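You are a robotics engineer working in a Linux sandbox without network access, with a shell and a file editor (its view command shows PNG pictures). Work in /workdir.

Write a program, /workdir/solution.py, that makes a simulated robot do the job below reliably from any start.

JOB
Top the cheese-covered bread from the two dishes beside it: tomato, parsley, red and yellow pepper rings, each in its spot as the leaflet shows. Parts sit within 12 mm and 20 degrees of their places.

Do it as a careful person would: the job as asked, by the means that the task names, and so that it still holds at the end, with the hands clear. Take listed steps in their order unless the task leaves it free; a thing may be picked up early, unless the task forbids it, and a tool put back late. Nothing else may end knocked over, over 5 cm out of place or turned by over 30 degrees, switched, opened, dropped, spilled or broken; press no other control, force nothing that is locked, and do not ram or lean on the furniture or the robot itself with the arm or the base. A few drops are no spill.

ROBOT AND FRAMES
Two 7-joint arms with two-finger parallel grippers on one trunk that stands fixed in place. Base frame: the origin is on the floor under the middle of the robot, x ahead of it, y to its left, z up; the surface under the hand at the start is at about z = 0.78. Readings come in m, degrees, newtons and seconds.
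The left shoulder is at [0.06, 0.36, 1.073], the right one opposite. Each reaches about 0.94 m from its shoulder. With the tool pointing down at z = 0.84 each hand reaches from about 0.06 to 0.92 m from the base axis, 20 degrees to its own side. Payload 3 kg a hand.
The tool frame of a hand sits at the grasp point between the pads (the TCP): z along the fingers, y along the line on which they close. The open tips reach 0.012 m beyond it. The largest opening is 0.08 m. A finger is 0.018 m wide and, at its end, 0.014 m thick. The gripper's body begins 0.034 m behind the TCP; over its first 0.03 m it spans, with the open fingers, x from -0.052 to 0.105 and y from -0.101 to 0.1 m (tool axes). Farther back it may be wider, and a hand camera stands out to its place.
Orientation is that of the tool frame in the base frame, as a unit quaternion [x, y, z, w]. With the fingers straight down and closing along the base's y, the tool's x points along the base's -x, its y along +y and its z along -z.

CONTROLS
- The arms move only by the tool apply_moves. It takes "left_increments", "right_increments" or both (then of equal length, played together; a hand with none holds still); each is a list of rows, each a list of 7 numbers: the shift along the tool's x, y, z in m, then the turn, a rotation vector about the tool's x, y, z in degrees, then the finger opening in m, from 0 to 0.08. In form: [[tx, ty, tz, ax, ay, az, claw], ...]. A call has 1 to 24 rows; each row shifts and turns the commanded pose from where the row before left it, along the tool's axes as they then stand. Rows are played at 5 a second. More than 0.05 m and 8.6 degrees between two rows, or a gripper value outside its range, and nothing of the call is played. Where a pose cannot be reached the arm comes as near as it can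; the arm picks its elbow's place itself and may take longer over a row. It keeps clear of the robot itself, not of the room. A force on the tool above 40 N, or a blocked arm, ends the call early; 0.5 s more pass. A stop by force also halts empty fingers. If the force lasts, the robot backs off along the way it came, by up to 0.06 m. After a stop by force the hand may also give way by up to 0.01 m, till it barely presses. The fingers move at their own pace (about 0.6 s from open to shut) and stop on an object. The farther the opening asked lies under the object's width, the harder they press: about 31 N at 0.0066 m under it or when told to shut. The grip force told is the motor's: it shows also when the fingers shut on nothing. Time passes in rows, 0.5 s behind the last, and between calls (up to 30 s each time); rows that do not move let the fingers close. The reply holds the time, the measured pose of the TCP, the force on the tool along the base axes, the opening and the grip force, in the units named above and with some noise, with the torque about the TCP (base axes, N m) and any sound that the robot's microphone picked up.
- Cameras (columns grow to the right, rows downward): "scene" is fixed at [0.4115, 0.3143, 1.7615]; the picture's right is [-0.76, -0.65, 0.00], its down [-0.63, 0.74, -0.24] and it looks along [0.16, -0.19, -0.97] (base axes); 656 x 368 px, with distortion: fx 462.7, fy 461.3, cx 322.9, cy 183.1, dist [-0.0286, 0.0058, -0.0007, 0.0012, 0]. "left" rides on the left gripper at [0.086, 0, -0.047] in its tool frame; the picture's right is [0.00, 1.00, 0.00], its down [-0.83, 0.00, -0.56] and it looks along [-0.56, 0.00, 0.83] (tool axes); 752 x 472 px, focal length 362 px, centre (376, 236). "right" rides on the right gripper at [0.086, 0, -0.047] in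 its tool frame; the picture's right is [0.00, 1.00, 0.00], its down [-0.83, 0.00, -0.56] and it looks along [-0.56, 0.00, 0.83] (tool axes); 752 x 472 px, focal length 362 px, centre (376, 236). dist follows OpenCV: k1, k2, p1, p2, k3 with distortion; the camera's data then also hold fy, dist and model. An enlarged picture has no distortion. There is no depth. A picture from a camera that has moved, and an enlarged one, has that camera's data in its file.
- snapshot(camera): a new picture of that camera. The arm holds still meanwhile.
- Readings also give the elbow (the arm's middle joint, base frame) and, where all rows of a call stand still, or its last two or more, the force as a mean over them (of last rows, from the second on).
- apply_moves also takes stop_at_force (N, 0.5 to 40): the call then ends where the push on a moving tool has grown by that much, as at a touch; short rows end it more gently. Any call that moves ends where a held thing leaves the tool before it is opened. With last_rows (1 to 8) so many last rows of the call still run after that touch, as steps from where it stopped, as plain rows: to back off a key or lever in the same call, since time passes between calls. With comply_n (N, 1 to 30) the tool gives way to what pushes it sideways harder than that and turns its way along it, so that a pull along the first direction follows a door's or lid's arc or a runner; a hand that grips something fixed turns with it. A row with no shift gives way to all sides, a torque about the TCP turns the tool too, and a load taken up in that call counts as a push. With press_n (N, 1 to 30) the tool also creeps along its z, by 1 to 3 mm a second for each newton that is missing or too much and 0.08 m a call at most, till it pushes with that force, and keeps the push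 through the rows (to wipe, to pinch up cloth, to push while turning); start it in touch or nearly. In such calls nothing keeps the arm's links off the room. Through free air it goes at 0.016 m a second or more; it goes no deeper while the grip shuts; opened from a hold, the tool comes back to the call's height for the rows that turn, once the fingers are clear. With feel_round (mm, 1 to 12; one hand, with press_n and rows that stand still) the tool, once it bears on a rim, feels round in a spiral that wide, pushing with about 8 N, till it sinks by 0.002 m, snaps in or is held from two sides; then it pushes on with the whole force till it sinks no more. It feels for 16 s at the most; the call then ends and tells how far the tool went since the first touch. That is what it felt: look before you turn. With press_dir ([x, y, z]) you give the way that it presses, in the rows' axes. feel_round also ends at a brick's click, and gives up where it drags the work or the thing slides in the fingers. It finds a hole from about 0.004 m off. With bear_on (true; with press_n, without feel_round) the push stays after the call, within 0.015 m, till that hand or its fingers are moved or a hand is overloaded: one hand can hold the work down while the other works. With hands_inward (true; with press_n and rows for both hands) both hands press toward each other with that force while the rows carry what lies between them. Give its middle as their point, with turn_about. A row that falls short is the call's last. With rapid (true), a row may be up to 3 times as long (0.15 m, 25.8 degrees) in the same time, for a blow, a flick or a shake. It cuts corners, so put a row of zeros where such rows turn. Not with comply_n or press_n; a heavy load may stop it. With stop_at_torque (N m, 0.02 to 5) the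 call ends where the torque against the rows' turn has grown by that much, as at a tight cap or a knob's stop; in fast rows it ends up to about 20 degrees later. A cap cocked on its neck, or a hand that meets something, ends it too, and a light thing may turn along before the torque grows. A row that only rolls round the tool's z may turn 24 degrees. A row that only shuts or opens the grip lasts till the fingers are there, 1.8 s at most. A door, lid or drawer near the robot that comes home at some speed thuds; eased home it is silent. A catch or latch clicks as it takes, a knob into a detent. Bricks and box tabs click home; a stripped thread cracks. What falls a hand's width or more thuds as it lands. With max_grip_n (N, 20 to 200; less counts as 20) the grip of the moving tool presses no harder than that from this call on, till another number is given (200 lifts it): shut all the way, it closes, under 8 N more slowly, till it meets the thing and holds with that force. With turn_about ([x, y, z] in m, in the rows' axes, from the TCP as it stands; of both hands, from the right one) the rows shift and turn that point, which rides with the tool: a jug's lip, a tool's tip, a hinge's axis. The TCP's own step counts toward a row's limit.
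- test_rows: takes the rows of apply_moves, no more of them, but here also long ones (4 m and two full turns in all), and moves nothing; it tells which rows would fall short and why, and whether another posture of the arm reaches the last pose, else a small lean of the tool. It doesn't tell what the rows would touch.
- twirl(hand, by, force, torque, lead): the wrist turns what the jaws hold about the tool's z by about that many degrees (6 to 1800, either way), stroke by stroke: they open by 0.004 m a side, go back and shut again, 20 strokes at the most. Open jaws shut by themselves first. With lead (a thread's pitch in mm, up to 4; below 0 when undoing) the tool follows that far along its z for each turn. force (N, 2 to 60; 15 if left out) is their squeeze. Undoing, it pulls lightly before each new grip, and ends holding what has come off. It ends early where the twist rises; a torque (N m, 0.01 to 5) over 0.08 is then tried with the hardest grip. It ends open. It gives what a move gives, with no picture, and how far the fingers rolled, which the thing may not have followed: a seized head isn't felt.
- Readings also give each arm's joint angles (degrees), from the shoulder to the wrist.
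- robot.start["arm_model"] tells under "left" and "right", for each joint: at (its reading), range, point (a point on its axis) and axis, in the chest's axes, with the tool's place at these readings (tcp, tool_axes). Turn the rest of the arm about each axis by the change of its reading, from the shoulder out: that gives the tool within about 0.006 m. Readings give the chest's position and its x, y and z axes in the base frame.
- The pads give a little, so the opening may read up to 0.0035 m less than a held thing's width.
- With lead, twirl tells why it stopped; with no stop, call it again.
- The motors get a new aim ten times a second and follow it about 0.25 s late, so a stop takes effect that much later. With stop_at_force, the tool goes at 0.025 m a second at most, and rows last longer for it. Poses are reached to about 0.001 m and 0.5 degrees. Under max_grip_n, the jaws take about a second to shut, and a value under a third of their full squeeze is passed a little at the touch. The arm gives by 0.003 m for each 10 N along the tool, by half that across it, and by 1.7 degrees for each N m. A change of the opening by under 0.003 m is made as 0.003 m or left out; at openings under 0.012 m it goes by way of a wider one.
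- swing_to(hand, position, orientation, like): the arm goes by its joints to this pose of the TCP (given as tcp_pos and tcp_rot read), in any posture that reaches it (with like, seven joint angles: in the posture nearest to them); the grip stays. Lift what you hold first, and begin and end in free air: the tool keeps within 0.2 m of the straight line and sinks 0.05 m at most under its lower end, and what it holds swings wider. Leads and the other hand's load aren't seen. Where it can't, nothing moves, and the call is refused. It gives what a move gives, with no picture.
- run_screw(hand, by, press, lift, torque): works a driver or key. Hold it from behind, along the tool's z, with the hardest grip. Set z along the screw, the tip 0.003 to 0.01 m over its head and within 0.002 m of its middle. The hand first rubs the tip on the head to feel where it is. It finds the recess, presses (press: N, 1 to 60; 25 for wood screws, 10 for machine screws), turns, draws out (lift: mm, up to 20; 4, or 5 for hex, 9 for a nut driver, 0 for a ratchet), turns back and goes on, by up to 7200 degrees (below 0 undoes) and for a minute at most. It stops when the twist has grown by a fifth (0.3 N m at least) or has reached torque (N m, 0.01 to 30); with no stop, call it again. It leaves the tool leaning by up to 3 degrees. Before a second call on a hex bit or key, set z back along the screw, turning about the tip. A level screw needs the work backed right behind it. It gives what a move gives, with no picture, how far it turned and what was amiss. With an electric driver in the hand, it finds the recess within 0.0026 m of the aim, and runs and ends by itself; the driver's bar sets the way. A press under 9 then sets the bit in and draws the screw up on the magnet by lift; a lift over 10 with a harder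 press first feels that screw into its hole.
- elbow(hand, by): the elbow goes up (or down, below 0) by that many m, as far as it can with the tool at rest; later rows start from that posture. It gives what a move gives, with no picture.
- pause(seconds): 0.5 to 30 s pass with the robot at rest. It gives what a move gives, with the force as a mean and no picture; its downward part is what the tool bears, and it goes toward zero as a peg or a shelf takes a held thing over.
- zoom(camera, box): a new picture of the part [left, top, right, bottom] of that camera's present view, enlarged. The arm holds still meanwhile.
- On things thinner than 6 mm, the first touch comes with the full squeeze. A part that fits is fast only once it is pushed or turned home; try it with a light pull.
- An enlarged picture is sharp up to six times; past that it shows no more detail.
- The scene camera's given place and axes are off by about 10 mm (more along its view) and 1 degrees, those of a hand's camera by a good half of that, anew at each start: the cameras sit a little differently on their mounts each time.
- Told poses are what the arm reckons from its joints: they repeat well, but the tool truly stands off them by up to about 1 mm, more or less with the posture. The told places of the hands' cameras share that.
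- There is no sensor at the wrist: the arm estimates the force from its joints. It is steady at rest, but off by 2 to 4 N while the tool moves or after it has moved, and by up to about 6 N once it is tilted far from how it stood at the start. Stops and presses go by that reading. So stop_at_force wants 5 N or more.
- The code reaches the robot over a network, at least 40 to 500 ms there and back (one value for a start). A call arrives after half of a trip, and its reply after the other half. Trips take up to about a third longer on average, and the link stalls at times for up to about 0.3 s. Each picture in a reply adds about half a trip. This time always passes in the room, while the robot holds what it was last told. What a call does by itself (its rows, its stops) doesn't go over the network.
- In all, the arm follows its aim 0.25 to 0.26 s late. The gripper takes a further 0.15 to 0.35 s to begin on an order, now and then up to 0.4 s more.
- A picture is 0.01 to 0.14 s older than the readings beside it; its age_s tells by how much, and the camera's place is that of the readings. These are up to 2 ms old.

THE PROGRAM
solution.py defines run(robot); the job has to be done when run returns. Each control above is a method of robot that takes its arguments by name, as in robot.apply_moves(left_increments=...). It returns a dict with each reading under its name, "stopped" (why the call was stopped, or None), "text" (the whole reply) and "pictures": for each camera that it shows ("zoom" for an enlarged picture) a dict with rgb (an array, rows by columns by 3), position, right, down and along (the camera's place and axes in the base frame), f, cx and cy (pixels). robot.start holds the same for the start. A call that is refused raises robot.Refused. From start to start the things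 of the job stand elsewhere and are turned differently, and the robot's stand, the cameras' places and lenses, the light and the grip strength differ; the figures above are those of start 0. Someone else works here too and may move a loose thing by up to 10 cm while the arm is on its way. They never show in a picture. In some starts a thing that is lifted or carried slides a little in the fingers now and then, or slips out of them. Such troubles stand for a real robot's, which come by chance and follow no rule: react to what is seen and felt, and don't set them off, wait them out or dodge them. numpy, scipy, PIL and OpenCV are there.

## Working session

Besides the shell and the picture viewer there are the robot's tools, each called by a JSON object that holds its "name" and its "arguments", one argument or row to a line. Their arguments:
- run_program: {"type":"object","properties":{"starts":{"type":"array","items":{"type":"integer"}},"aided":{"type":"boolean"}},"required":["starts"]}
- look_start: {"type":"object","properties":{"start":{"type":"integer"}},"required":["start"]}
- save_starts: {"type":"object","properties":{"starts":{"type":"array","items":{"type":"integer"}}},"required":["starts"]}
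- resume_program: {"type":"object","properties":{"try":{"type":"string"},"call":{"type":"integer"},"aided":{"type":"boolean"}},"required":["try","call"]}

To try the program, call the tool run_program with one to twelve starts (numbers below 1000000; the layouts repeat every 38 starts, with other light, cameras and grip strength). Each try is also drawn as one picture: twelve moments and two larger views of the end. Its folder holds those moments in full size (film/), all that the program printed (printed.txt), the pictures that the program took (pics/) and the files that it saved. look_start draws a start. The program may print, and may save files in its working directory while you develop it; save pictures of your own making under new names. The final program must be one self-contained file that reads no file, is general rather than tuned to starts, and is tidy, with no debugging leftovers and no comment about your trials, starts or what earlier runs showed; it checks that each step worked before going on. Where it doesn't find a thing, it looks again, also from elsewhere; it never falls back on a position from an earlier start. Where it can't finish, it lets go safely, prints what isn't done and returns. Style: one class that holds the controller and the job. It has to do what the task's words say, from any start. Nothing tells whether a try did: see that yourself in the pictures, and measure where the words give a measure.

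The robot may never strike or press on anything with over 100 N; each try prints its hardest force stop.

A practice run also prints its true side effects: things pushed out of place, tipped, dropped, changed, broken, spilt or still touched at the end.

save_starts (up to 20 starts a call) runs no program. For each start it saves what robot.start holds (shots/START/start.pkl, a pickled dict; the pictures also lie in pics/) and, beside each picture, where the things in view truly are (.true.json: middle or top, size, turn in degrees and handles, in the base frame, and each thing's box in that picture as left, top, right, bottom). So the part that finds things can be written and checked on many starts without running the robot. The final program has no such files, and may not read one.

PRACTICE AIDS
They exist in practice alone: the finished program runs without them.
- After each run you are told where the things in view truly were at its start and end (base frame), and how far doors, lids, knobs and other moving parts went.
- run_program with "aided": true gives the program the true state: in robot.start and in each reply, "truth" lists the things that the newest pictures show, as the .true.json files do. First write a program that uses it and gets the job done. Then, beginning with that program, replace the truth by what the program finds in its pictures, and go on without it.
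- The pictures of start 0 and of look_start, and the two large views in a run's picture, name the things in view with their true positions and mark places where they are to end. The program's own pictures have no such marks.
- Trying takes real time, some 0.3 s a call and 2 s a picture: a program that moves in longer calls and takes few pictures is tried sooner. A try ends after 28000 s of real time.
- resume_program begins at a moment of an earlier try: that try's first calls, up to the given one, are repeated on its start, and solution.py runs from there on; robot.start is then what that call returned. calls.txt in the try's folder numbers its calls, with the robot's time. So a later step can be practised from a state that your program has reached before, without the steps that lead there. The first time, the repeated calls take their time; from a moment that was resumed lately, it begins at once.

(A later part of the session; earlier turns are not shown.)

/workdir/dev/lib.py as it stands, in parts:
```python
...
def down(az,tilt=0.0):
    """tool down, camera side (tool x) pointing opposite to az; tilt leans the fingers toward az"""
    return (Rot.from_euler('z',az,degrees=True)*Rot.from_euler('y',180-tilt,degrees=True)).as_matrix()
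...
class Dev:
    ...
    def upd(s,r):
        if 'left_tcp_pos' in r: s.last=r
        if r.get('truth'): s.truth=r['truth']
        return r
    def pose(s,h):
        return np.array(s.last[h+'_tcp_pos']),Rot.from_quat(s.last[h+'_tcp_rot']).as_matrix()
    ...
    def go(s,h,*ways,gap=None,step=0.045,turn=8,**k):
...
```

{"name": "run_program", "arguments": {
  "starts": [14,16,38,54,45],
  "aided": true
}}

```text
start 14: the program ran to its end; ended at 347 s after 99 calls; force stops 0; side effects: pz red0 broken; pz red1 broken; pz yellow0 broken; pz yellow1 broken; pz tomato broken; picture: runs/015_start14/film.png
truly, at the start (base frame, m): red pepper ring middle [0.781, 0.255, 0.788], turned -139.0 degrees; red pepper ring middle [0.783, 0.171, 0.788], turned 108.0 degrees; yellow pepper ring middle [0.742, 0.138, 0.788], turned 63.0 degrees; yellow pepper ring middle [0.74, 0.227, 0.788], turned -67.0 degrees; curly parsley tuft middle [0.451, -0.068, 0.791], turned -87.0 degrees; curly parsley tuft middle [0.37, -0.138, 0.791], turned -145.0 degrees; curly parsley tuft middle [0.503, -0.122, 0.791], turned -177.0 degrees; curly parsley tuft middle [0.424, -0.19, 0.791], turned 109.0 degrees; cherry tomato slice middle [0.462, -0.154, 0.788], turned -158.0 degrees; pizza leaflet middle [0.69, -0.243, 0.913], turned -137.0 degrees; green pepper ring middle [0.698, 0.193, 0.788], turned 171.0 degrees; square pepper dish middle [0.762, 0.196, 0.785], turned -142.0 degrees; cheese-covered bread middle [0.585, 0.038, 0.805], turned -135.0 degrees; square garnish dish middle [0.437, -0.13, 0.785], turned -138.0 degrees; small pizza board middle [0.585, 0.038, 0.788], turned -135.0 degrees; green pepper ring middle [0.825, 0.199, 0.788], turned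 120.0 degrees
truly, at the end (base frame, m): red pepper ring middle [0.782, 0.254, 0.788], turned -140.0 degrees; red pepper ring middle [0.783, 0.171, 0.788], turned 107.0 degrees; yellow pepper ring middle [0.742, 0.138, 0.788], turned 63.0 degrees; yellow pepper ring middle [0.742, 0.226, 0.788], turned -68.0 degrees; curly parsley tuft middle [0.451, -0.068, 0.791], turned -86.0 degrees; curly parsley tuft middle [0.371, -0.138, 0.791], turned -145.0 degrees; curly parsley tuft middle [0.502, -0.122, 0.791], turned -176.0 degrees; curly parsley tuft middle [0.424, -0.19, 0.791], turned 109.0 degrees; cherry tomato slice middle [0.463, -0.153, 0.788], turned -168.0 degrees; square pepper dish middle [0.762, 0.196, 0.785], turned -142.0 degrees; green pepper ring middle [0.698, 0.193, 0.788], turned 171.0 degrees; green pepper ring middle [0.825, 0.199, 0.788], turned 120.0 degrees; cheese-covered bread middle [0.585, 0.038, 0.805], turned -135.0 degrees; small pizza board middle [0.585, 0.038, 0.788], turned -135.0 degrees; sweetcorn bowl middle [1.025, 0.17, 0.799], turned -135.0 degrees; bread slice middle [0.955, -0.001, 0.813]
left empty 25.2 right empty 25.8 
tomato 19.0: 21.1@15.4 20.2@7.2 19.6@3.1! 19.7@3.7
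tuft 18.5: 20.7@14.9 20.7@14.6 20.7@13.1 20.7@12.9
tuft 17.5: 20.0@16.2 20.0@16.3 20.0@16.0 20.0@15.9
tuft 16.5: 20.2@18.8 20.2@18.0 19.9@18.8 19.9@18.3
tuft 15.5: 18.3@15.8 18.3@15.1 18.3@16.8 18.3@17.0
ring 26.5: 20.9@13.5! 26.2@0.1 26.2@0.0 26.2@0.0
ring 25.5: 26.2@11.5 25.3@0.1 25.3@0.1 25.3@0.0
ring 24.5: 24.8@11.6 24.5@0.2 24.5@0.1 24.5@0.1
ring 23.5: 23.2@29.3 23.2@0.0 23.2@0.0 23.2@0.1

start 16: the program ran to its end; ended at 354 s after 99 calls; force stops 0; side effects: pz red1 broken; pz yellow0 broken; pz yellow1 broken; pz tomato broken; picture: runs/015_start16/film.png
truly, at the start (base frame, m): red pepper ring middle [0.756, 0.277, 0.788], turned -111.0 degrees; red pepper ring middle [0.797, 0.203, 0.788], turned 135.0 degrees; yellow pepper ring middle [0.776, 0.156, 0.788], turned 91.0 degrees; yellow pepper ring middle [0.734, 0.233, 0.788], turned -40.0 degrees; curly parsley tuft middle [0.421, -0.049, 0.791], turned -82.0 degrees; curly parsley tuft middle [0.346, -0.126, 0.791], turned -140.0 degrees; curly parsley tuft middle [0.478, -0.098, 0.791], turned -172.0 degrees; curly parsley tuft middle [0.404, -0.173, 0.791], turned 114.0 degrees; cherry tomato slice middle [0.44, -0.134, 0.788], turned -153.0 degrees; pizza leaflet middle [0.655, -0.229, 0.913], turned -134.0 degrees; square garnish dish middle [0.412, -0.112, 0.785], turned -133.0 degrees; green pepper ring middle [0.712, 0.183, 0.788], turned -162.0 degrees; cheese-covered bread middle [0.585, 0.038, 0.805], turned -135.0 degrees; small pizza board middle [0.585, 0.038, 0.788], turned -135.0 degrees; square pepper dish middle [0.767, 0.216, 0.785], turned -114.0 degrees; green pepper ring middle [0.821, 0.248, 0.788], turned 147.0 degrees
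truly, at the end (base frame, m): red pepper ring middle [0.757, 0.277, 0.788], turned -111.0 degrees; red pepper ring middle [0.797, 0.203, 0.788], turned 136.0 degrees; yellow pepper ring middle [0.776, 0.156, 0.788], turned 91.0 degrees; yellow pepper ring middle [0.735, 0.233, 0.788], turned -39.0 degrees; curly parsley tuft middle [0.421, -0.049, 0.791], turned -82.0 degrees; curly parsley tuft middle [0.347, -0.126, 0.791], turned -140.0 degrees; curly parsley tuft middle [0.477, -0.098, 0.791], turned -172.0 degrees; curly parsley tuft middle [0.404, -0.173, 0.791], turned 114.0 degrees; cherry tomato slice middle [0.441, -0.133, 0.788], turned -147.0 degrees; square pepper dish middle [0.767, 0.216, 0.785], turned -114.0 degrees; green pepper ring middle [0.712, 0.183, 0.788], turned -162.0 degrees; green pepper ring middle [0.821, 0.248, 0.788], turned 147.0 degrees; cheese-covered bread middle [0.585, 0.038, 0.805], turned -135.0 degrees; small pizza board middle [0.585, 0.038, 0.788], turned -135.0 degrees; sweetcorn bowl middle [1.025, 0.17, 0.799], turned -135.0 degrees; bread slice middle [0.955, -0.001, 0.813]
left empty 29.6 right empty 29.2 
tomato 19.0: 21.0@8.5 21.0@7.7 21.0@7.6 21.0@8.3
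tuft 18.5: 21.0@10.2 21.0@10.9 21.0@11.0 21.0@11.3
tuft 17.5: 20.8@14.3 20.8@14.5 20.8@14.4 20.8@15.0
tuft 16.5: 20.5@18.0 20.5@18.1 20.5@17.5 20.5@18.4
tuft 15.5: 19.2@20.3 19.0@19.6 19.0@18.1 19.0@18.5
ring 26.5: 28.0@8.1 28.0@7.8 28.0@7.4 28.0@7.5
ring 25.5: 27.5@9.0 27.5@8.3 27.5@8.1 27.5@7.9
ring 24.5: 26.5@8.6 26.5@8.8 26.5@8.5 26.5@8.5
ring 23.5: 25.3@10.3 25.3@10.3 25.5@8.6 25.5@8.4

start 38: the program ran to its end; ended at 349 s after 99 calls; force stops 0; side effects: pz red0 broken; pz red1 broken; pz yellow0 broken; pz yellow1 broken; pz tomato broken; picture: runs/015_start38/film.png
truly, at the start (base frame, m): red pepper ring middle [0.736, 0.318, 0.788], turned -104.0 degrees; red pepper ring middle [0.785, 0.249, 0.788], turned 142.0 degrees; yellow pepper ring middle [0.77, 0.2, 0.788], turned 98.0 degrees; yellow pepper ring middle [0.719, 0.272, 0.788], turned -33.0 degrees; curly parsley tuft middle [0.395, -0.031, 0.791], turned -85.0 degrees; curly parsley tuft middle [0.316, -0.104, 0.791], turned -143.0 degrees; curly parsley tuft middle [0.449, -0.084, 0.791], turned -175.0 degrees; curly parsley tuft middle [0.371, -0.155, 0.791], turned 111.0 degrees; cherry tomato slice middle [0.409, -0.117, 0.788], turned -156.0 degrees; pizza leaflet middle [0.674, -0.186, 0.913], turned -134.0 degrees; cheese-covered bread middle [0.549, 0.073, 0.805], turned -135.0 degrees; small pizza board middle [0.549, 0.073, 0.788], turned -135.0 degrees; green pepper ring middle [0.703, 0.22, 0.788], turned -155.0 degrees; square garnish dish middle [0.383, -0.094, 0.785], turned -136.0 degrees; square pepper dish middle [0.754, 0.258, 0.785], turned -108.0 degrees; green pepper ring middle [0.804, 0.296, 0.788], turned 154.0 degrees
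truly, at the end (base frame, m): red pepper ring middle [0.737, 0.318, 0.788], turned -105.0 degrees; red pepper ring middle [0.784, 0.25, 0.788], turned 142.0 degrees; yellow pepper ring middle [0.77, 0.2, 0.788], turned 97.0 degrees; yellow pepper ring middle [0.72, 0.271, 0.788], turned -32.0 degrees; curly parsley tuft middle [0.395, -0.031, 0.791], turned -85.0 degrees; curly parsley tuft middle [0.317, -0.104, 0.791], turned -143.0 degrees; curly parsley tuft middle [0.449, -0.084, 0.791], turned -175.0 degrees; curly parsley tuft middle [0.371, -0.155, 0.791], turned 111.0 degrees; cherry tomato slice middle [0.411, -0.115, 0.788], turned -142.0 degrees; square pepper dish middle [0.754, 0.258, 0.785], turned -108.0 degrees; green pepper ring middle [0.703, 0.22, 0.788], turned -155.0 degrees; green pepper ring middle [0.804, 0.296, 0.788], turned 154.0 degrees; cheese-covered bread middle [0.549, 0.073, 0.805], turned -135.0 degrees; small pizza board middle [0.549, 0.073, 0.788], turned -135.0 degrees; sweetcorn bowl middle [0.989, 0.205, 0.799], turned -135.0 degrees; bread slice middle [0.919, 0.034, 0.813]
left empty 26.2 right empty 27.4 
tomato 19.0: 21.1@13.0 21.0@12.4 21.2@12.1 21.1@12.2
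tuft 18.5: 20.8@13.0 20.8@12.5 21.0@11.3 21.0@11.3
tuft 17.5: 20.4@18.0 20.4@17.8 20.5@16.0 20.5@16.3
tuft 16.5: 19.9@18.1 19.9@17.8 19.5@14.2 19.5@14.4
tuft 15.5: 19.6@21.5 19.2@20.8 19.2@20.2 19.2@19.4
ring 26.5: 26.3@0.0! 26.3@0.1 26.3@0.0 26.3@0.0
ring 25.5: 27.7@11.4 27.3@9.2 27.4@9.6 27.3@9.6
ring 24.5: 26.5@12.7 26.5@12.2 26.6@12.1 26.5@11.9
ring 23.5: 25.4@14.3 25.5@12.3 25.7@9.5 25.7@9.7

start 54: the program ran to its end; ended at 369 s after 99 calls; force stops 0; side effects: pz red0 broken; pz red1 broken; pz yellow0 broken; pz yellow1 broken; pz tomato broken; picture: runs/015_start54/film.png
truly, at the start (base frame, m): red pepper ring middle [0.756, 0.277, 0.788], turned -111.0 degrees; red pepper ring middle [0.797, 0.203, 0.788], turned 135.0 degrees; yellow pepper ring middle [0.776, 0.156, 0.788], turned 91.0 degrees; yellow pepper ring middle [0.734, 0.233, 0.788], turned -40.0 degrees; curly parsley tuft middle [0.421, -0.049, 0.791], turned -82.0 degrees; curly parsley tuft middle [0.346, -0.126, 0.791], turned -140.0 degrees; curly parsley tuft middle [0.478, -0.098, 0.791], turned -172.0 degrees; curly parsley tuft middle [0.404, -0.173, 0.791], turned 114.0 degrees; cherry tomato slice middle [0.44, -0.134, 0.788], turned -153.0 degrees; pizza leaflet middle [0.655, -0.229, 0.913], turned -134.0 degrees; cheese-covered bread middle [0.585, 0.038, 0.805], turned -135.0 degrees; square garnish dish middle [0.412, -0.112, 0.785], turned -133.0 degrees; small pizza board middle [0.585, 0.038, 0.788], turned -135.0 degrees; green pepper ring middle [0.712, 0.183, 0.788], turned -162.0 degrees; square pepper dish middle [0.767, 0.216, 0.785], turned -114.0 degrees; green pepper ring middle [0.821, 0.248, 0.788], turned 147.0 degrees
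truly, at the end (base frame, m): red pepper ring middle [0.756, 0.277, 0.788], turned -111.0 degrees; red pepper ring middle [0.796, 0.204, 0.788], turned 135.0 degrees; yellow pepper ring middle [0.775, 0.156, 0.788], turned 90.0 degrees; yellow pepper ring middle [0.735, 0.233, 0.788], turned -39.0 degrees; curly parsley tuft middle [0.422, -0.049, 0.791], turned -82.0 degrees; curly parsley tuft middle [0.346, -0.127, 0.791], turned -140.0 degrees; curly parsley tuft middle [0.479, -0.098, 0.791], turned -172.0 degrees; curly parsley tuft middle [0.404, -0.173, 0.791], turned 114.0 degrees; cherry tomato slice middle [0.439, -0.135, 0.788], turned -150.0 degrees; square pepper dish middle [0.767, 0.216, 0.785], turned -114.0 degrees; green pepper ring middle [0.712, 0.183, 0.788], turned -162.0 degrees; green pepper ring middle [0.821, 0.248, 0.788], turned 147.0 degrees; cheese-covered bread middle [0.585, 0.038, 0.805], turned -135.0 degrees; small pizza board middle [0.585, 0.038, 0.788], turned -135.0 degrees; sweetcorn bowl middle [1.025, 0.17, 0.799], turned -135.0 degrees; bread slice middle [0.955, -0.001, 0.813]
left empty 26.6 right empty 25.3 
tomato 19.0: 20.4@16.2 19.4@2.5 18.4@8.6 19.2@0.7
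tuft 18.5: 20.8@14.4 20.8@13.8 20.8@14.1 20.8@13.9
tuft 17.5: 20.6@17.7 20.6@17.8 20.4@20.5 20.4@20.3
tuft 16.5: 20.4@20.9 20.4@21.3 20.4@21.1 20.4@21.0
tuft 15.5: 19.0@20.0 19.2@20.4 19.2@20.5 19.2@21.0
ring 26.5: 22.4@18.0! 26.4@0.0 26.4@0.0 26.4@0.1
ring 25.5: 26.4@12.7 26.8@8.5 26.6@8.8 26.6@8.7
ring 24.5: 21.0@20.8! 24.2@0.2 24.2@0.1 24.2@0.0
ring 23.5: 25.6@15.8 25.2@7.9 25.2@10.1 25.0@10.1

start 45: the program ran to its end; ended at 366 s after 99 calls; force stops 0; side effects: pz yellow0 broken; pz yellow1 broken; pz tomato broken; picture: runs/015_start45/film.png
truly, at the start (base frame, m): red pepper ring middle [0.76, 0.247, 0.788], turned -140.0 degrees; red pepper ring middle [0.76, 0.163, 0.788], turned 107.0 degrees; yellow pepper ring middle [0.719, 0.131, 0.788], turned 62.0 degrees; yellow pepper ring middle [0.718, 0.219, 0.788], turned -68.0 degrees; curly parsley tuft middle [0.408, -0.122, 0.791], turned -89.0 degrees; curly parsley tuft middle [0.324, -0.189, 0.791], turned -147.0 degrees; curly parsley tuft middle [0.458, -0.178, 0.791], turned -179.0 degrees; curly parsley tuft middle [0.375, -0.243, 0.791], turned 107.0 degrees; cherry tomato slice middle [0.415, -0.208, 0.788], turned -161.0 degrees; pizza leaflet middle [0.654, -0.277, 0.913], turned -134.0 degrees; square garnish dish middle [0.391, -0.184, 0.785], turned -140.0 degrees; cheese-covered bread middle [0.549, 0.002, 0.805], turned -135.0 degrees; small pizza board middle [0.549, 0.002, 0.788], turned -135.0 degrees; green pepper ring middle [0.675, 0.186, 0.788], turned 170.0 degrees; square pepper dish middle [0.74, 0.188, 0.785], turned -143.0 degrees
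truly, at the end (base frame, m): red pepper ring middle [0.76, 0.247, 0.788], turned -140.0 degrees; red pepper ring middle [0.759, 0.163, 0.788], turned 107.0 degrees; yellow pepper ring middle [0.718, 0.132, 0.788], turned 62.0 degrees; yellow pepper ring middle [0.719, 0.219, 0.788], turned -67.0 degrees; curly parsley tuft middle [0.408, -0.122, 0.791], turned -89.0 degrees; curly parsley tuft middle [0.324, -0.189, 0.791], turned -147.0 degrees; curly parsley tuft middle [0.458, -0.178, 0.791], turned -179.0 degrees; cherry tomato slice middle [0.415, -0.207, 0.788], turned -165.0 degrees; square pepper dish middle [0.74, 0.188, 0.785], turned -143.0 degrees; green pepper ring middle [0.675, 0.186, 0.788], turned 170.0 degrees; green pepper ring middle [0.802, 0.19, 0.788], turned 119.0 degrees; cheese-covered bread middle [0.549, 0.002, 0.805], turned -135.0 degrees; small pizza board middle [0.549, 0.002, 0.788], turned -135.0 degrees; sweetcorn bowl middle [0.989, 0.134, 0.799], turned -135.0 degrees; bread slice middle [0.919, -0.037, 0.813]; serving board middle [0.969, -0.041, 0.788], turned -105.0 degrees
left empty 11.6 right empty 16.2 
tomato 19.0: 22.3@10.1 22.3@9.9 22.4@12.1 21.8@9.7
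tuft 18.5: 21.0@9.4 21.0@9.7 21.1@9.8 21.1@9.5
tuft 17.5: 20.9@10.6 20.9@11.1 20.9@11.8 20.9@12.0
tuft 16.5: 20.9@12.2 20.9@12.3 20.7@14.6 20.9@12.6
tuft 15.5: 19.7@17.8 19.9@13.0 19.9@12.1 19.9@12.1
ring 26.5: 29.5@9.4 29.1@8.2 29.1@8.7 29.0@8.6
ring 25.5: 27.9@10.3 27.9@8.5 28.0@8.6 28.0@8.3
ring 24.5: 27.0@8.8 27.0@9.1 27.0@8.7 27.0@9.1
ring 23.5: 26.2@13.6 26.2@9.5 26.2@10.4 26.2@10.1
```

```bash
cd /workdir; python3 - <<'E'
import glob,pickle,numpy as np
for d in sorted(glob.glob('runs/013*')):
    L=pickle.load(open(d+'/log.pkl','rb')); t=np.array([x[5] for x in L]); print(d,np.percentile(t,[0,10,50,90,100]).round(2))
E
head -20 runs/015_start14/calls.txt | cut -c1-200; for s in 16 38 45 54; do sed -n 2,4p runs/015_start$s/calls.txt | cut -c1-120; done
```

```text
runs/013_start0 [0.9 0.9 1.1 1.3 5.6]
runs/013_start14 [1.  1.1 1.3 1.6 5.7]
runs/013_start16 [1.1 1.2 1.4 1.5 5.8]
runs/013_start7 [1.  1.  1.2 1.4 5.6]
1 1.6 s apply_moves
2 2.8 s pause
3 4.0 s pause
4 5.4 s apply_moves
5 6.9 s apply_moves
6 8.1 s pause
7 9.2 s pause
8 10.9 s apply_moves
9 13.8 s apply_moves
10 15.5 s apply_moves
11 16.4 s apply_moves
12 17.5 s apply_moves
13 30.1 s pause
14 31.2 s apply_moves
15 33.5 s apply_moves
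16 46.2 s pause
17 47.4 s apply_moves
18 48.3 s apply_moves
19 50.2 s apply_moves
20 51.9 s apply_moves
2 3.0 s pause
3 4.3 s pause
4 6.1 s apply_moves
2 2.8 s pause
3 4.0 s pause
4 5.5 s apply_moves
2 3.3 s pause
3 4.6 s pause
4 6.3 s apply_moves
2 2.9 s pause
3 4.2 s pause
4 6.0 s apply_moves
```

```bash
cd /workdir; cat dev/lib.py > solution.py; cat >> solution.py <<'E'
def run(robot):
    d=Dev(robot); T0=d.truth; rng=np.random.default_rng(1)
    T=lambda n:[x for x in T0 if n in x['name']]
    def ask(h,g):
        d.gap[h]=g/1000; return d.upd(robot.apply_moves(**{h+'_increments':[[0,0,0,0,0,0,g/1000]]}))
    h='left'; x=T('yellow pepper')[0]; az=(T('pepper dish')[0]['yaw']+90)%180-90
    c=np.array(x['centre']); c[2]=0.784+0.014
    r=robot.test_rows(left_increments=[[0,0,0,0,0,0,.08]]); print(list(r),r['text'])
    try:
        r=robot.apply_moves(left_increments=[[0,0,0,0,0,0,.08]],stop_at_force=.5); print(r['text'])
    except Exception as e: print(e)
    t=[robot.snapshot(camera='scene') for k in range(3)]; print([q.get('clock') for q in t],list(t[0]))
E
```

```text
(no output)
```

{"name": "run_program", "arguments": {
  "starts": [0],
  "aided": true
}}

```text
start 0: the program ran to its end; ended at 2 s after 5 calls; force stops 0; side effects: none; picture: runs/016_start0/film.png
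truly, at the start (base frame, m): red pepper ring middle [0.736, 0.318, 0.788], turned -104.0 degrees; red pepper ring middle [0.785, 0.249, 0.788], turned 142.0 degrees; yellow pepper ring middle [0.77, 0.2, 0.788], turned 98.0 degrees; yellow pepper ring middle [0.719, 0.272, 0.788], turned -33.0 degrees; curly parsley tuft middle [0.395, -0.031, 0.791], turned -85.0 degrees; curly parsley tuft middle [0.316, -0.104, 0.791], turned -143.0 degrees; curly parsley tuft middle [0.449, -0.084, 0.791], turned -175.0 degrees; curly parsley tuft middle [0.371, -0.155, 0.791], turned 111.0 degrees; cherry tomato slice middle [0.409, -0.117, 0.788], turned -156.0 degrees; pizza leaflet middle [0.674, -0.186, 0.913], turned -134.0 degrees; cheese-covered bread middle [0.549, 0.073, 0.805], turned -135.0 degrees; small pizza board middle [0.549, 0.073, 0.788], turned -135.0 degrees; green pepper ring middle [0.703, 0.22, 0.788], turned -155.0 degrees; square pepper dish middle [0.754, 0.258, 0.785], turned -108.0 degrees; square garnish dish middle [0.383, -0.094, 0.785], turned -136.0 degrees; green pepper ring middle [0.804, 0.296, 0.788], turned 154.0 degrees
truly, at the end (base frame, m): red pepper ring middle [0.736, 0.318, 0.788], turned -104.0 degrees; red pepper ring middle [0.785, 0.249, 0.788], turned 142.0 degrees; yellow pepper ring middle [0.77, 0.2, 0.788], turned 98.0 degrees; yellow pepper ring middle [0.719, 0.272, 0.788], turned -33.0 degrees; curly parsley tuft middle [0.395, -0.031, 0.791], turned -85.0 degrees; curly parsley tuft middle [0.316, -0.104, 0.791], turned -143.0 degrees; curly parsley tuft middle [0.449, -0.084, 0.791], turned -175.0 degrees; curly parsley tuft middle [0.371, -0.155, 0.791], turned 111.0 degrees; cherry tomato slice middle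 [0.409, -0.117, 0.788], turned -156.0 degrees; pizza leaflet middle [0.674, -0.186, 0.913], turned -134.0 degrees; cheese-covered bread middle [0.549, 0.073, 0.805], turned -135.0 degrees; small pizza board middle [0.549, 0.073, 0.788], turned -135.0 degrees; green pepper ring middle [0.703, 0.22, 0.788], turned -155.0 degrees; square pepper dish middle [0.754, 0.258, 0.785], turned -108.0 degrees; square garnish dish middle [0.383, -0.094, 0.785], turned -136.0 degrees; green pepper ring middle [0.804, 0.296, 0.788], turned 154.0 degrees
['stopped', 'text', 'every row is in reach', 'truth', 'pictures'] every row is in reach
clock: 1.3
left_tcp_pos: [0.4741, 0.2449, 1.0601]
left_tcp_rot: [0.0, 1.0, 0.0, 0.0]
left_ft_force: [-0.2, 0.0, 0.0]
left_mean force: [-0.01, -0.01, 0.0]
left_torque: [0.0, 0.0, -0.01]
left_finger_gap: 0.0799
left_grip_force: 0.1
left_joint angles: [9.3, -19.7, 5.9, 141.3, 2.4, 58.4, 13.6]
left_elbow: [0.0291, 0.356, 1.3981]
right_tcp_pos: [0.5491, -0.2174, 1.1371]
right_tcp_rot: [0.0, 1.0, 0.0, -0.001]
right_ft_force: [0.0, -0.1, -0.2]
right_mean force: [0.05, -0.12, -0.14]
right_torque: [0.0, 0.0, -0.01]
right_finger_gap: 0.0799
right_grip_force: 0.1
right_joint angles: [10.5, -8.9, 5.4, 118.8, 0.9, 70.2, 15.6]
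right_elbow: [0.09, -0.346, 1.398]
left joints allow a turn about the tool's z of: [270.0, -110.0]
chest position: [-0.0, -0.0001, 1.0729]
chest axes: [[1.0, 0.0, 0.0], [0.0, 1.0, 0.0], [0.0, 0.0, 1.0]]
[None, None, None] ['stopped', 'text', 'taken', 'truth', 'pictures']
```

```bash
cd /workdir; python3 - <<'E'
import pickle,glob,numpy as np
import matplotlib; matplotlib.use('Agg'); import matplotlib.pyplot as plt
fig,ax=plt.subplots(4,3,figsize=(16,14))
KP={'0':4.7,'14':5.2,'16':4.9,'7':3.0}
for i,d in enumerate(sorted(glob.glob('runs/013*'))):
    L=pickle.load(open(d+'/log.pkl','rb')); kp=KP[d.split('start')[1]]
    for j,n in enumerate(('scan','tuftL')):
        for p,x in zip(L,L[1:]):
            if x[0]!=n or p[0]!=n: continue
            g=p[4][0]; a=x[1]; aim=g-round(g-a)
            real=[r[0]-r[1]/kp for r in x[2:4]]
            bad=min(real)<a-1.1
            ax[i,j].plot(a,aim-a,'r*' if min(real)<a-3 else 'm^' if bad else 'b.' if x[3][1]>.3 else 'c.')
            if not bad and x[3][1]>.3: ax[i,2].plot(aim-a,real[1]-a,'b.' if n=='scan' else 'g.')
        ax[i,j].set_title(d+n); ax[i,j].grid()
    ax[i,2].grid()
plt.tight_layout(); plt.savefig('dev/a.png',dpi=70)
E
```

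```text
Traceback (most recent call last):
  File "<stdin>", line 2, in <module>
ModuleNotFoundError: No module named 'matplotlib'
```

View /workdir/dev/a.png

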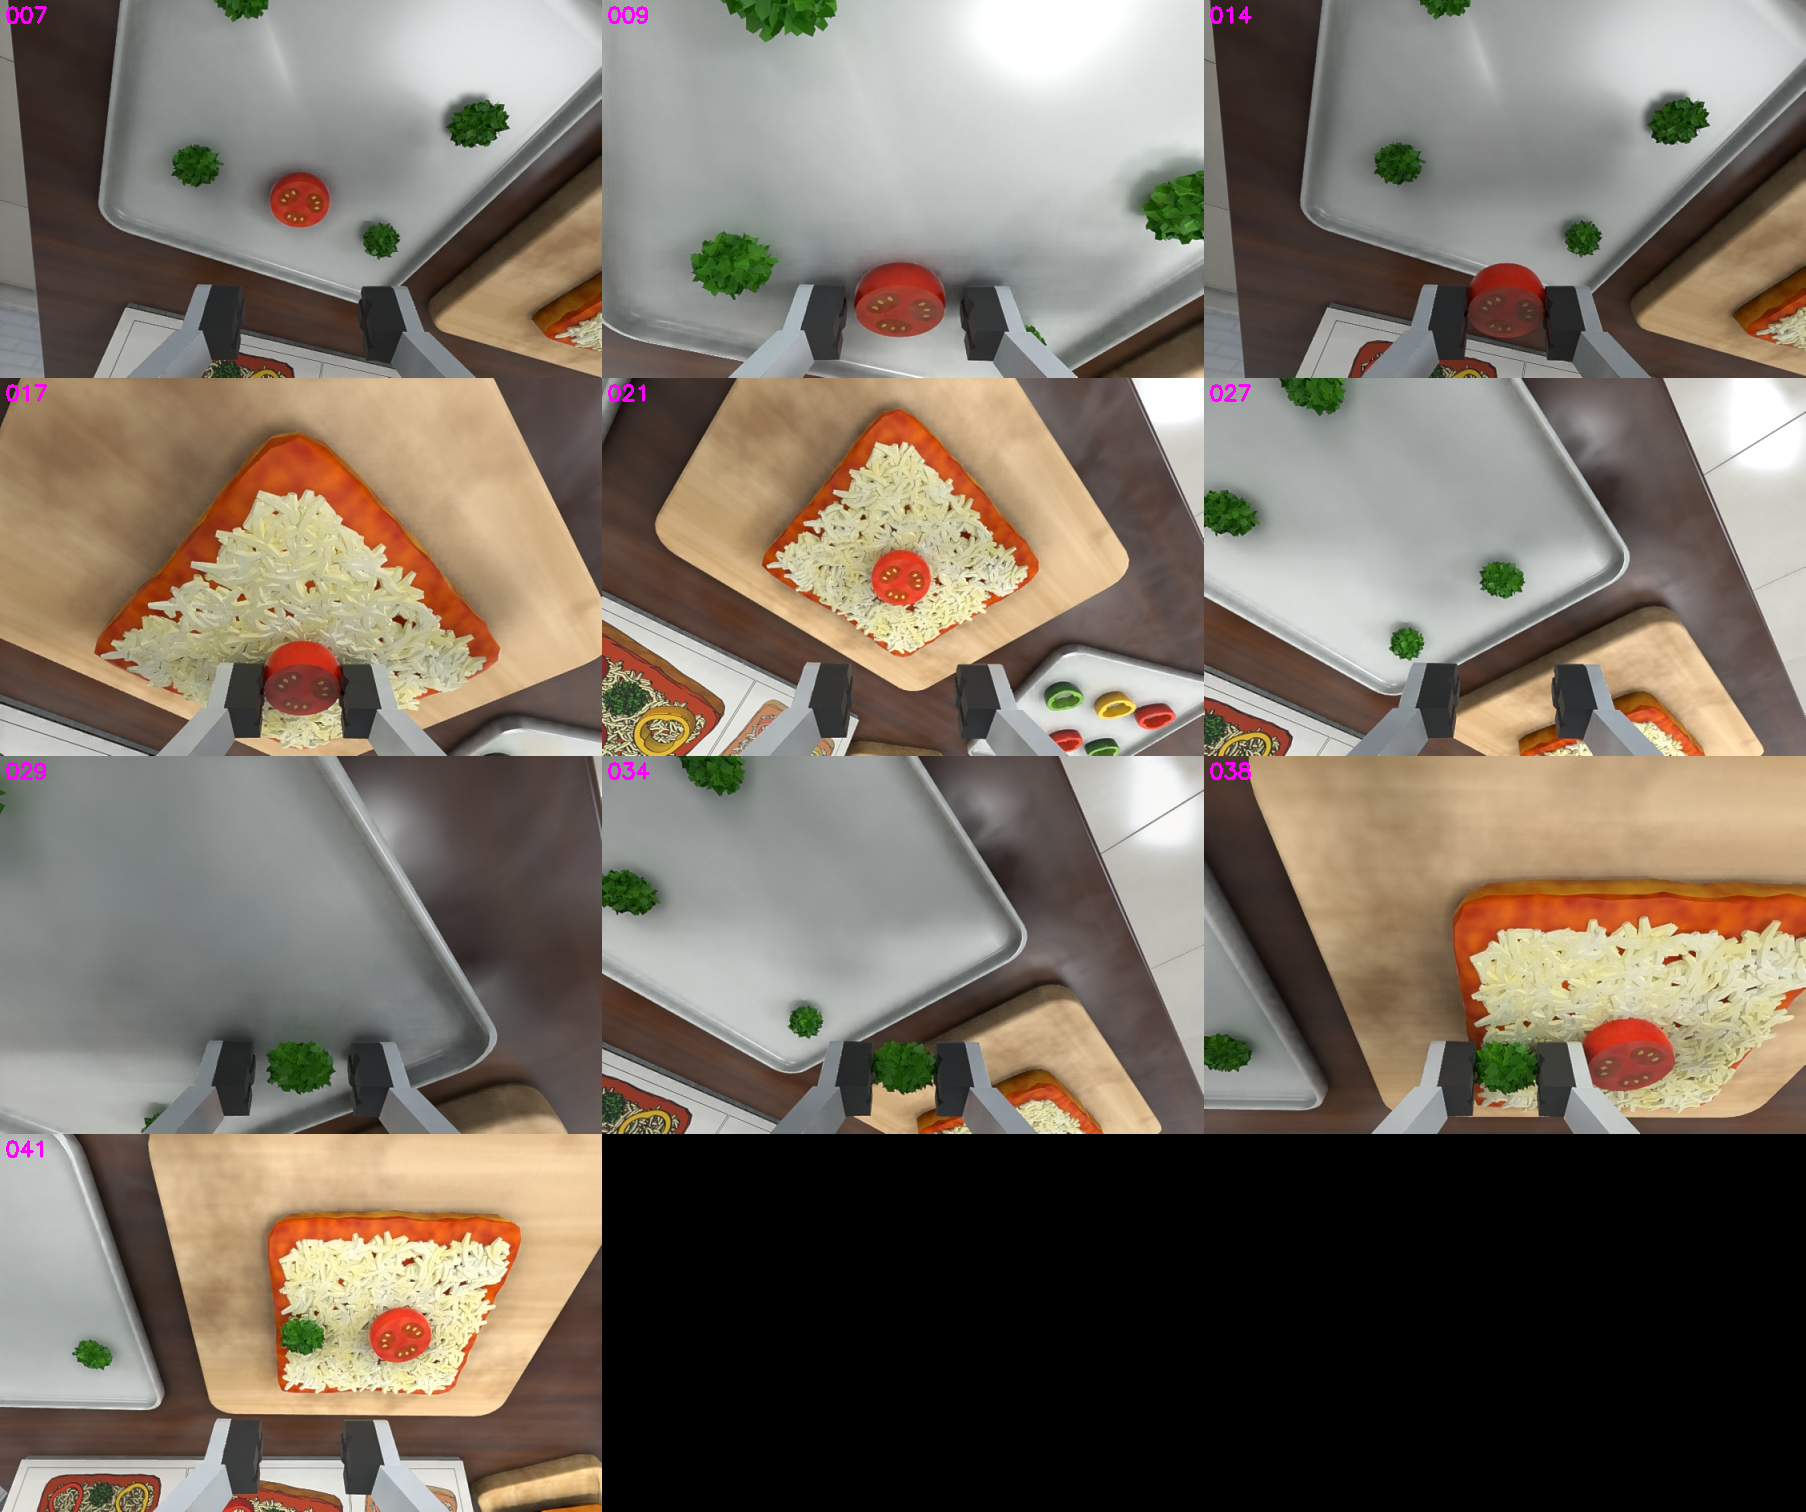

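```bash
cd /workdir; python3 - <<'E'
import pickle,glob,numpy as np
KP={'0':4.7,'14':5.2,'16':4.9,'7':3.0}
for i,d in enumerate(sorted(glob.glob('runs/013*'))):
    L=pickle.load(open(d+'/log.pkl','rb')); kp=KP[d.split('start')[1]]
    print(d); out=[]
    for p,x in zip(L,L[1:]):
        if x[0]!='scan' or p[0]!='scan' or not 13.4<x[1]<16.3: continue
        g=p[4][0]; a=x[1]; aim=g-round(g-a)
        real=[r[0]-r[1]/kp for r in x[2:4]]
        out.append((a,'%.2f p%+.1f r%+.1f t%.1f%s'%(a,aim-a,real[1]-a,x[5],' S' if min(real)<a-3 else ' A' if min(real)<a-1.0 else '')))
    print(' | '.join(o for a,o in sorted(out)))
E
```

```text
runs/013_start0
13.47 p+0.0 r+0.4 t1.1 | 13.51 p-0.1 r+0.8 t1.1 | 13.51 p+0.5 r+0.2 t1.0 | 13.59 p+0.3 r-0.0 t1.4 | 13.62 p-0.1 r+0.3 t1.0 | 13.71 p-0.3 r+0.2 t1.1 | 13.77 p-0.3 r+0.2 t1.1 | 14.04 p-0.0 r+0.3 t1.2 | 14.05 p-0.2 r+0.2 t1.2 | 14.22 p-0.4 r-0.1 t1.1 | 14.41 p+0.5 r-7.2 t1.7 S | 14.46 p-0.3 r+0.0 t1.0 | 14.46 p+0.0 r+0.4 t1.2 | 14.55 p+0.1 r-7.4 t1.1 S | 14.55 p-0.4 r+0.1 t1.3 | 14.58 p+0.1 r-7.5 t1.1 S | 14.69 p-0.2 r+0.1 t1.2 | 14.74 p+0.3 r-6.3 t1.4 S | 14.89 p+0.2 r-7.4 t1.0 S | 15.11 p+0.3 r-7.2 t1.4 S | 15.15 p-0.1 r-0.0 t1.4 | 15.17 p+0.0 r+0.1 t1.1 | 15.19 p-0.4 r-0.2 t1.1 | 15.21 p-0.0 r+0.2 t1.1 | 15.43 p+0.2 r-1.7 t1.3 A | 15.44 p-0.1 r+0.1 t1.1 | 15.49 p-0.1 r+0.2 t1.1 | 15.61 p-0.2 r-0.1 t1.2 | 15.67 p+0.4 r-0.3 t1.4 | 15.68 p+0.0 r+0.4 t1.2 | 15.80 p+0.2 r+0.2 t5.5 | 15.98 p-0.2 r+0.1 t1.2 | 16.02 p-0.1 r+0.0 t1.0 | 16.04 p-0.3 r-0.1 t1.1 | 16.29 p+0.4 r+0.2 t1.2 | 16.29 p-0.4 r-0.2 t1.2
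runs/013_start14
13.49 p+0.0 r-0.2 t1.3 A | 13.52 p-0.2 r+0.2 t1.3 | 13.52 p-0.1 r-0.2 t1.1 | 13.54 p+0.3 r-0.3 t1.3 A | 13.63 p-0.2 r+0.2 t1.3 | 13.63 p+0.1 r-0.2 t1.7 | 13.65 p-0.5 r+0.1 t1.1 | 13.75 p+0.3 r-0.3 t1.4 | 13.85 p-0.3 r+0.1 t1.3 | 13.99 p+0.4 r-0.5 t1.5 | 14.07 p+0.4 r-0.1 t1.5 | 14.10 p+0.3 r-0.6 t1.5 | 14.24 p+0.5 r-7.0 t1.9 S | 14.28 p-0.2 r+0.3 t1.2 | 14.51 p-0.1 r-5.8 t1.5 S | 14.67 p+0.4 r-7.5 t1.2 S | 14.70 p+0.3 r-5.9 t1.1 S | 15.06 p+0.4 r-0.2 t1.3 | 15.10 p+0.3 r-7.0 t1.3 S | 15.12 p-0.0 r-7.2 t1.3 S | 15.22 p-0.4 r-0.2 t1.5 | 15.24 p-0.3 r-0.2 t1.3 | 15.31 p+0.3 r-7.2 t1.5 S | 15.37 p-0.2 r-0.0 t1.3 | 15.53 p+0.2 r-6.6 t1.5 S | 15.54 p+0.2 r-6.7 t1.5 S | 15.59 p-0.2 r-0.0 t1.3 | 15.65 p+0.1 r+0.3 t5.7 | 15.70 p+0.2 r+0.3 t5.7 | 15.75 p-0.2 r-0.0 t1.1 | 15.86 p-0.5 r-0.3 t1.3 | 16.04 p-0.2 r-0.0 t1.3 | 16.11 p-0.4 r-0.3 t1.3 | 16.12 p-0.2 r-0.3 t1.1 | 16.20 p+0.3 r+0.3 t1.2 | 16.25 p+0.2 r+0.1 t1.3
runs/013_start16
13.48 p+0.0 r+0.2 t1.4 | 13.66 p-0.5 r-0.1 t1.4 | 13.73 p+0.5 r-0.1 t1.4 | 13.73 p+0.3 r-0.5 t2.3 | 13.79 p+0.4 r-0.1 t1.4 | 13.90 p-0.4 r-0.2 t1.5 | 13.95 p-0.4 r-0.2 t1.4 | 14.02 p+0.2 r-8.6 t2.6 S | 14.05 p+0.2 r+0.3 t1.4 | 14.40 p-0.2 r-0.0 t1.4 | 14.48 p-0.5 r-0.2 t1.4 | 14.50 p+0.2 r-0.2 t2.2 S | 14.56 p-0.1 r+0.0 t1.5 | 14.60 p-0.4 r-0.3 t1.4 | 14.66 p+0.3 r-7.0 t1.3 S | 14.72 p-0.0 r+0.1 t1.4 | 14.73 p-0.2 r-0.1 t1.5 | 14.76 p-0.1 r+0.1 t1.4 | 14.77 p-0.3 r-0.0 t1.4 | 14.87 p+0.3 r-8.4 t1.4 S | 14.94 p-0.4 r-8.4 t1.5 S | 15.00 p+0.2 r-8.7 t1.4 S | 15.18 p+0.3 r-8.4 t1.6 S | 15.23 p-0.0 r-0.0 t1.4 | 15.26 p-0.3 r-0.1 t1.4 | 15.32 p-0.1 r-0.1 t1.4 | 15.42 p-0.4 r-0.3 t1.6 | 15.47 p-0.3 r-0.3 t1.4 | 15.51 p-0.3 r-0.3 t1.4 | 15.53 p+0.5 r-0.4 t1.5 | 15.57 p-0.4 r-0.3 t1.4 | 15.62 p-0.1 r+0.0 t1.4 | 15.66 p-0.5 r-0.4 t1.4 | 15.81 p+0.4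 r+0.5 t1.4 | 15.83 p-0.1 r-0.0 t1.4 | 15.90 p-0.4 r-0.3 t1.4 | 15.93 p+0.1 r+0.1 t1.5 | 16.08 p+0.1 r+0.2 t1.4 | 16.19 p+0.0 r+0.1 t1.2 | 16.25 p-0.1 r+0.0 t1.3
runs/013_start7
13.43 p+0.4 r+0.0 t1.1 | 13.61 p-0.4 r-0.0 t1.2 | 13.62 p+0.2 r-0.2 t1.2 | 13.69 p-0.1 r+0.6 t1.2 | 13.74 p+0.5 r-0.2 t1.4 | 13.77 p+0.0 r+0.5 t1.2 | 13.87 p-0.1 r+0.4 t1.2 | 13.88 p-0.3 r+0.4 t1.2 | 13.97 p-0.2 r+0.2 t1.3 | 13.98 p+0.0 r+0.4 t1.2 | 14.09 p+0.1 r+0.3 t1.3 | 14.20 p+0.4 r+0.1 t1.2 | 14.28 p+0.1 r+0.6 t1.2 | 14.30 p-0.5 r-6.9 t1.0 S | 14.34 p-0.3 r-0.0 t1.2 | 14.35 p-0.1 r+0.4 t1.2 | 14.47 p+0.3 r-7.1 t2.6 S | 14.59 p+0.0 r-0.4 t1.0 | 14.62 p+0.4 r-0.1 t2.2 | 14.66 p-0.5 r+0.0 t1.2 | 14.77 p-0.4 r-0.1 t1.2 | 14.86 p+0.3 r-7.3 t2.0 S | 14.91 p+0.1 r-7.6 t1.6 S | 14.95 p+0.1 r+0.3 t1.2 | 14.98 p-0.2 r+0.1 t1.0 | 15.08 p+0.1 r-7.4 t1.4 S | 15.08 p+0.1 r-7.7 t1.0 S | 15.17 p-0.2 r+0.2 t1.0 | 15.30 p-0.5 r+0.1 t1.2 | 15.36 p+0.4 r-7.4 t1.5 S | 15.45 p+0.4 r-7.2 t1.4 S | 15.53 p-0.1 r+0.2 t1.2 | 15.55 p-0.3 r-0.1 t1.2 | 15.75 p+0.5 r-0.3 t1.1 | 15.78 p+0.2 r+0.2 t1.2
```

```bash
cd /workdir; cat dev/lib.py > solution.py; cat >> solution.py <<'E'
def run(robot):
    d=Dev(robot); T0=d.truth; rng=np.random.default_rng(int(abs(robot.start['left_tcp_pos'][0])*1e4))
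    T=lambda n:[x for x in T0 if n in x['name']]
    B=T('covered')[0]; log=[]
    def ask(h,g):
        d.gap[h]=g/1000; return d.upd(robot.apply_moves(**{h+'_increments':[[0,0,0,0,0,0,g/1000]]}))
    tf=T('tuft')
    items=[('right','tomato',T('tomato')[0],31,(27.0,29.0),30),('right','tuftL',tf[0],23,(20.0,22),20),
           ('left','ringL',T('red pepper')[0],32,(29.5,31),30),('left','ringD',T('red pepper')[1],32,(28.5,30),20),('left','scan',T('yellow pepper')[0],32,None,70)]
    for h,n,x,w,rg,N in items:
        az=B['yaw']+180 if n=='tomato' else (x['yaw']+90+60)%180-60 if 'tuft' in n else (T('pepper dish')[0]['yaw']+90)%180-90
        c=np.array(x['centre']); c[2]=0.784+(0.0155 if 'tuft' in n else 0.014)
        first=abs(d.pose(h)[0][2]-c[2])>0.1
        if first and h=='left': d.go('right',(d.pose('right')[0]+[0,0,.1],None),([0.3,-0.55,1.1],down(-40)))
        d.go(h,*([(c+[0,0,0.25],down(az))] if first else []),(c+[0,0,0.04],down(az)),gap=w/1000+0.008); d.go(h,(c,down(az)),step=0.01); d.go(h,(c,down(az)))
        if rg is None:
            for k in range(3):
                r=ask(h,0); r=d.upd(robot.pause(seconds=3)); g0=r[h+'_finger_gap']*1000; ask(h,w+5)
            rg=(g0+.8,g0+1.8); w=22
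        for k in range(N):
            g=d.last[h+'_finger_gap']*1000; p=rng.uniform(-.5,.5) if n=='scan' else -.25
            a=g-round(g-rng.uniform(*rg)+.25)-p; t0=d.last['clock']
            r=ask(h,a); r2=d.upd(robot.pause(seconds=1.5)); t1=d.last['clock']; r3=ask(h,w+rng.uniform(4,7))
            log.append((n,a,*[(q[h+'_finger_gap']*1000,q[h+'_grip_force'],bool(q['stopped'])) for q in (r,r2,r3)],r['clock']-t0,d.gap[h]*1000,p))
        d.go(h,(c+[0,0,0.04],down(az)))
        pickle.dump(log,open('log.pkl','wb'))
E
```

```text
(no output)
```

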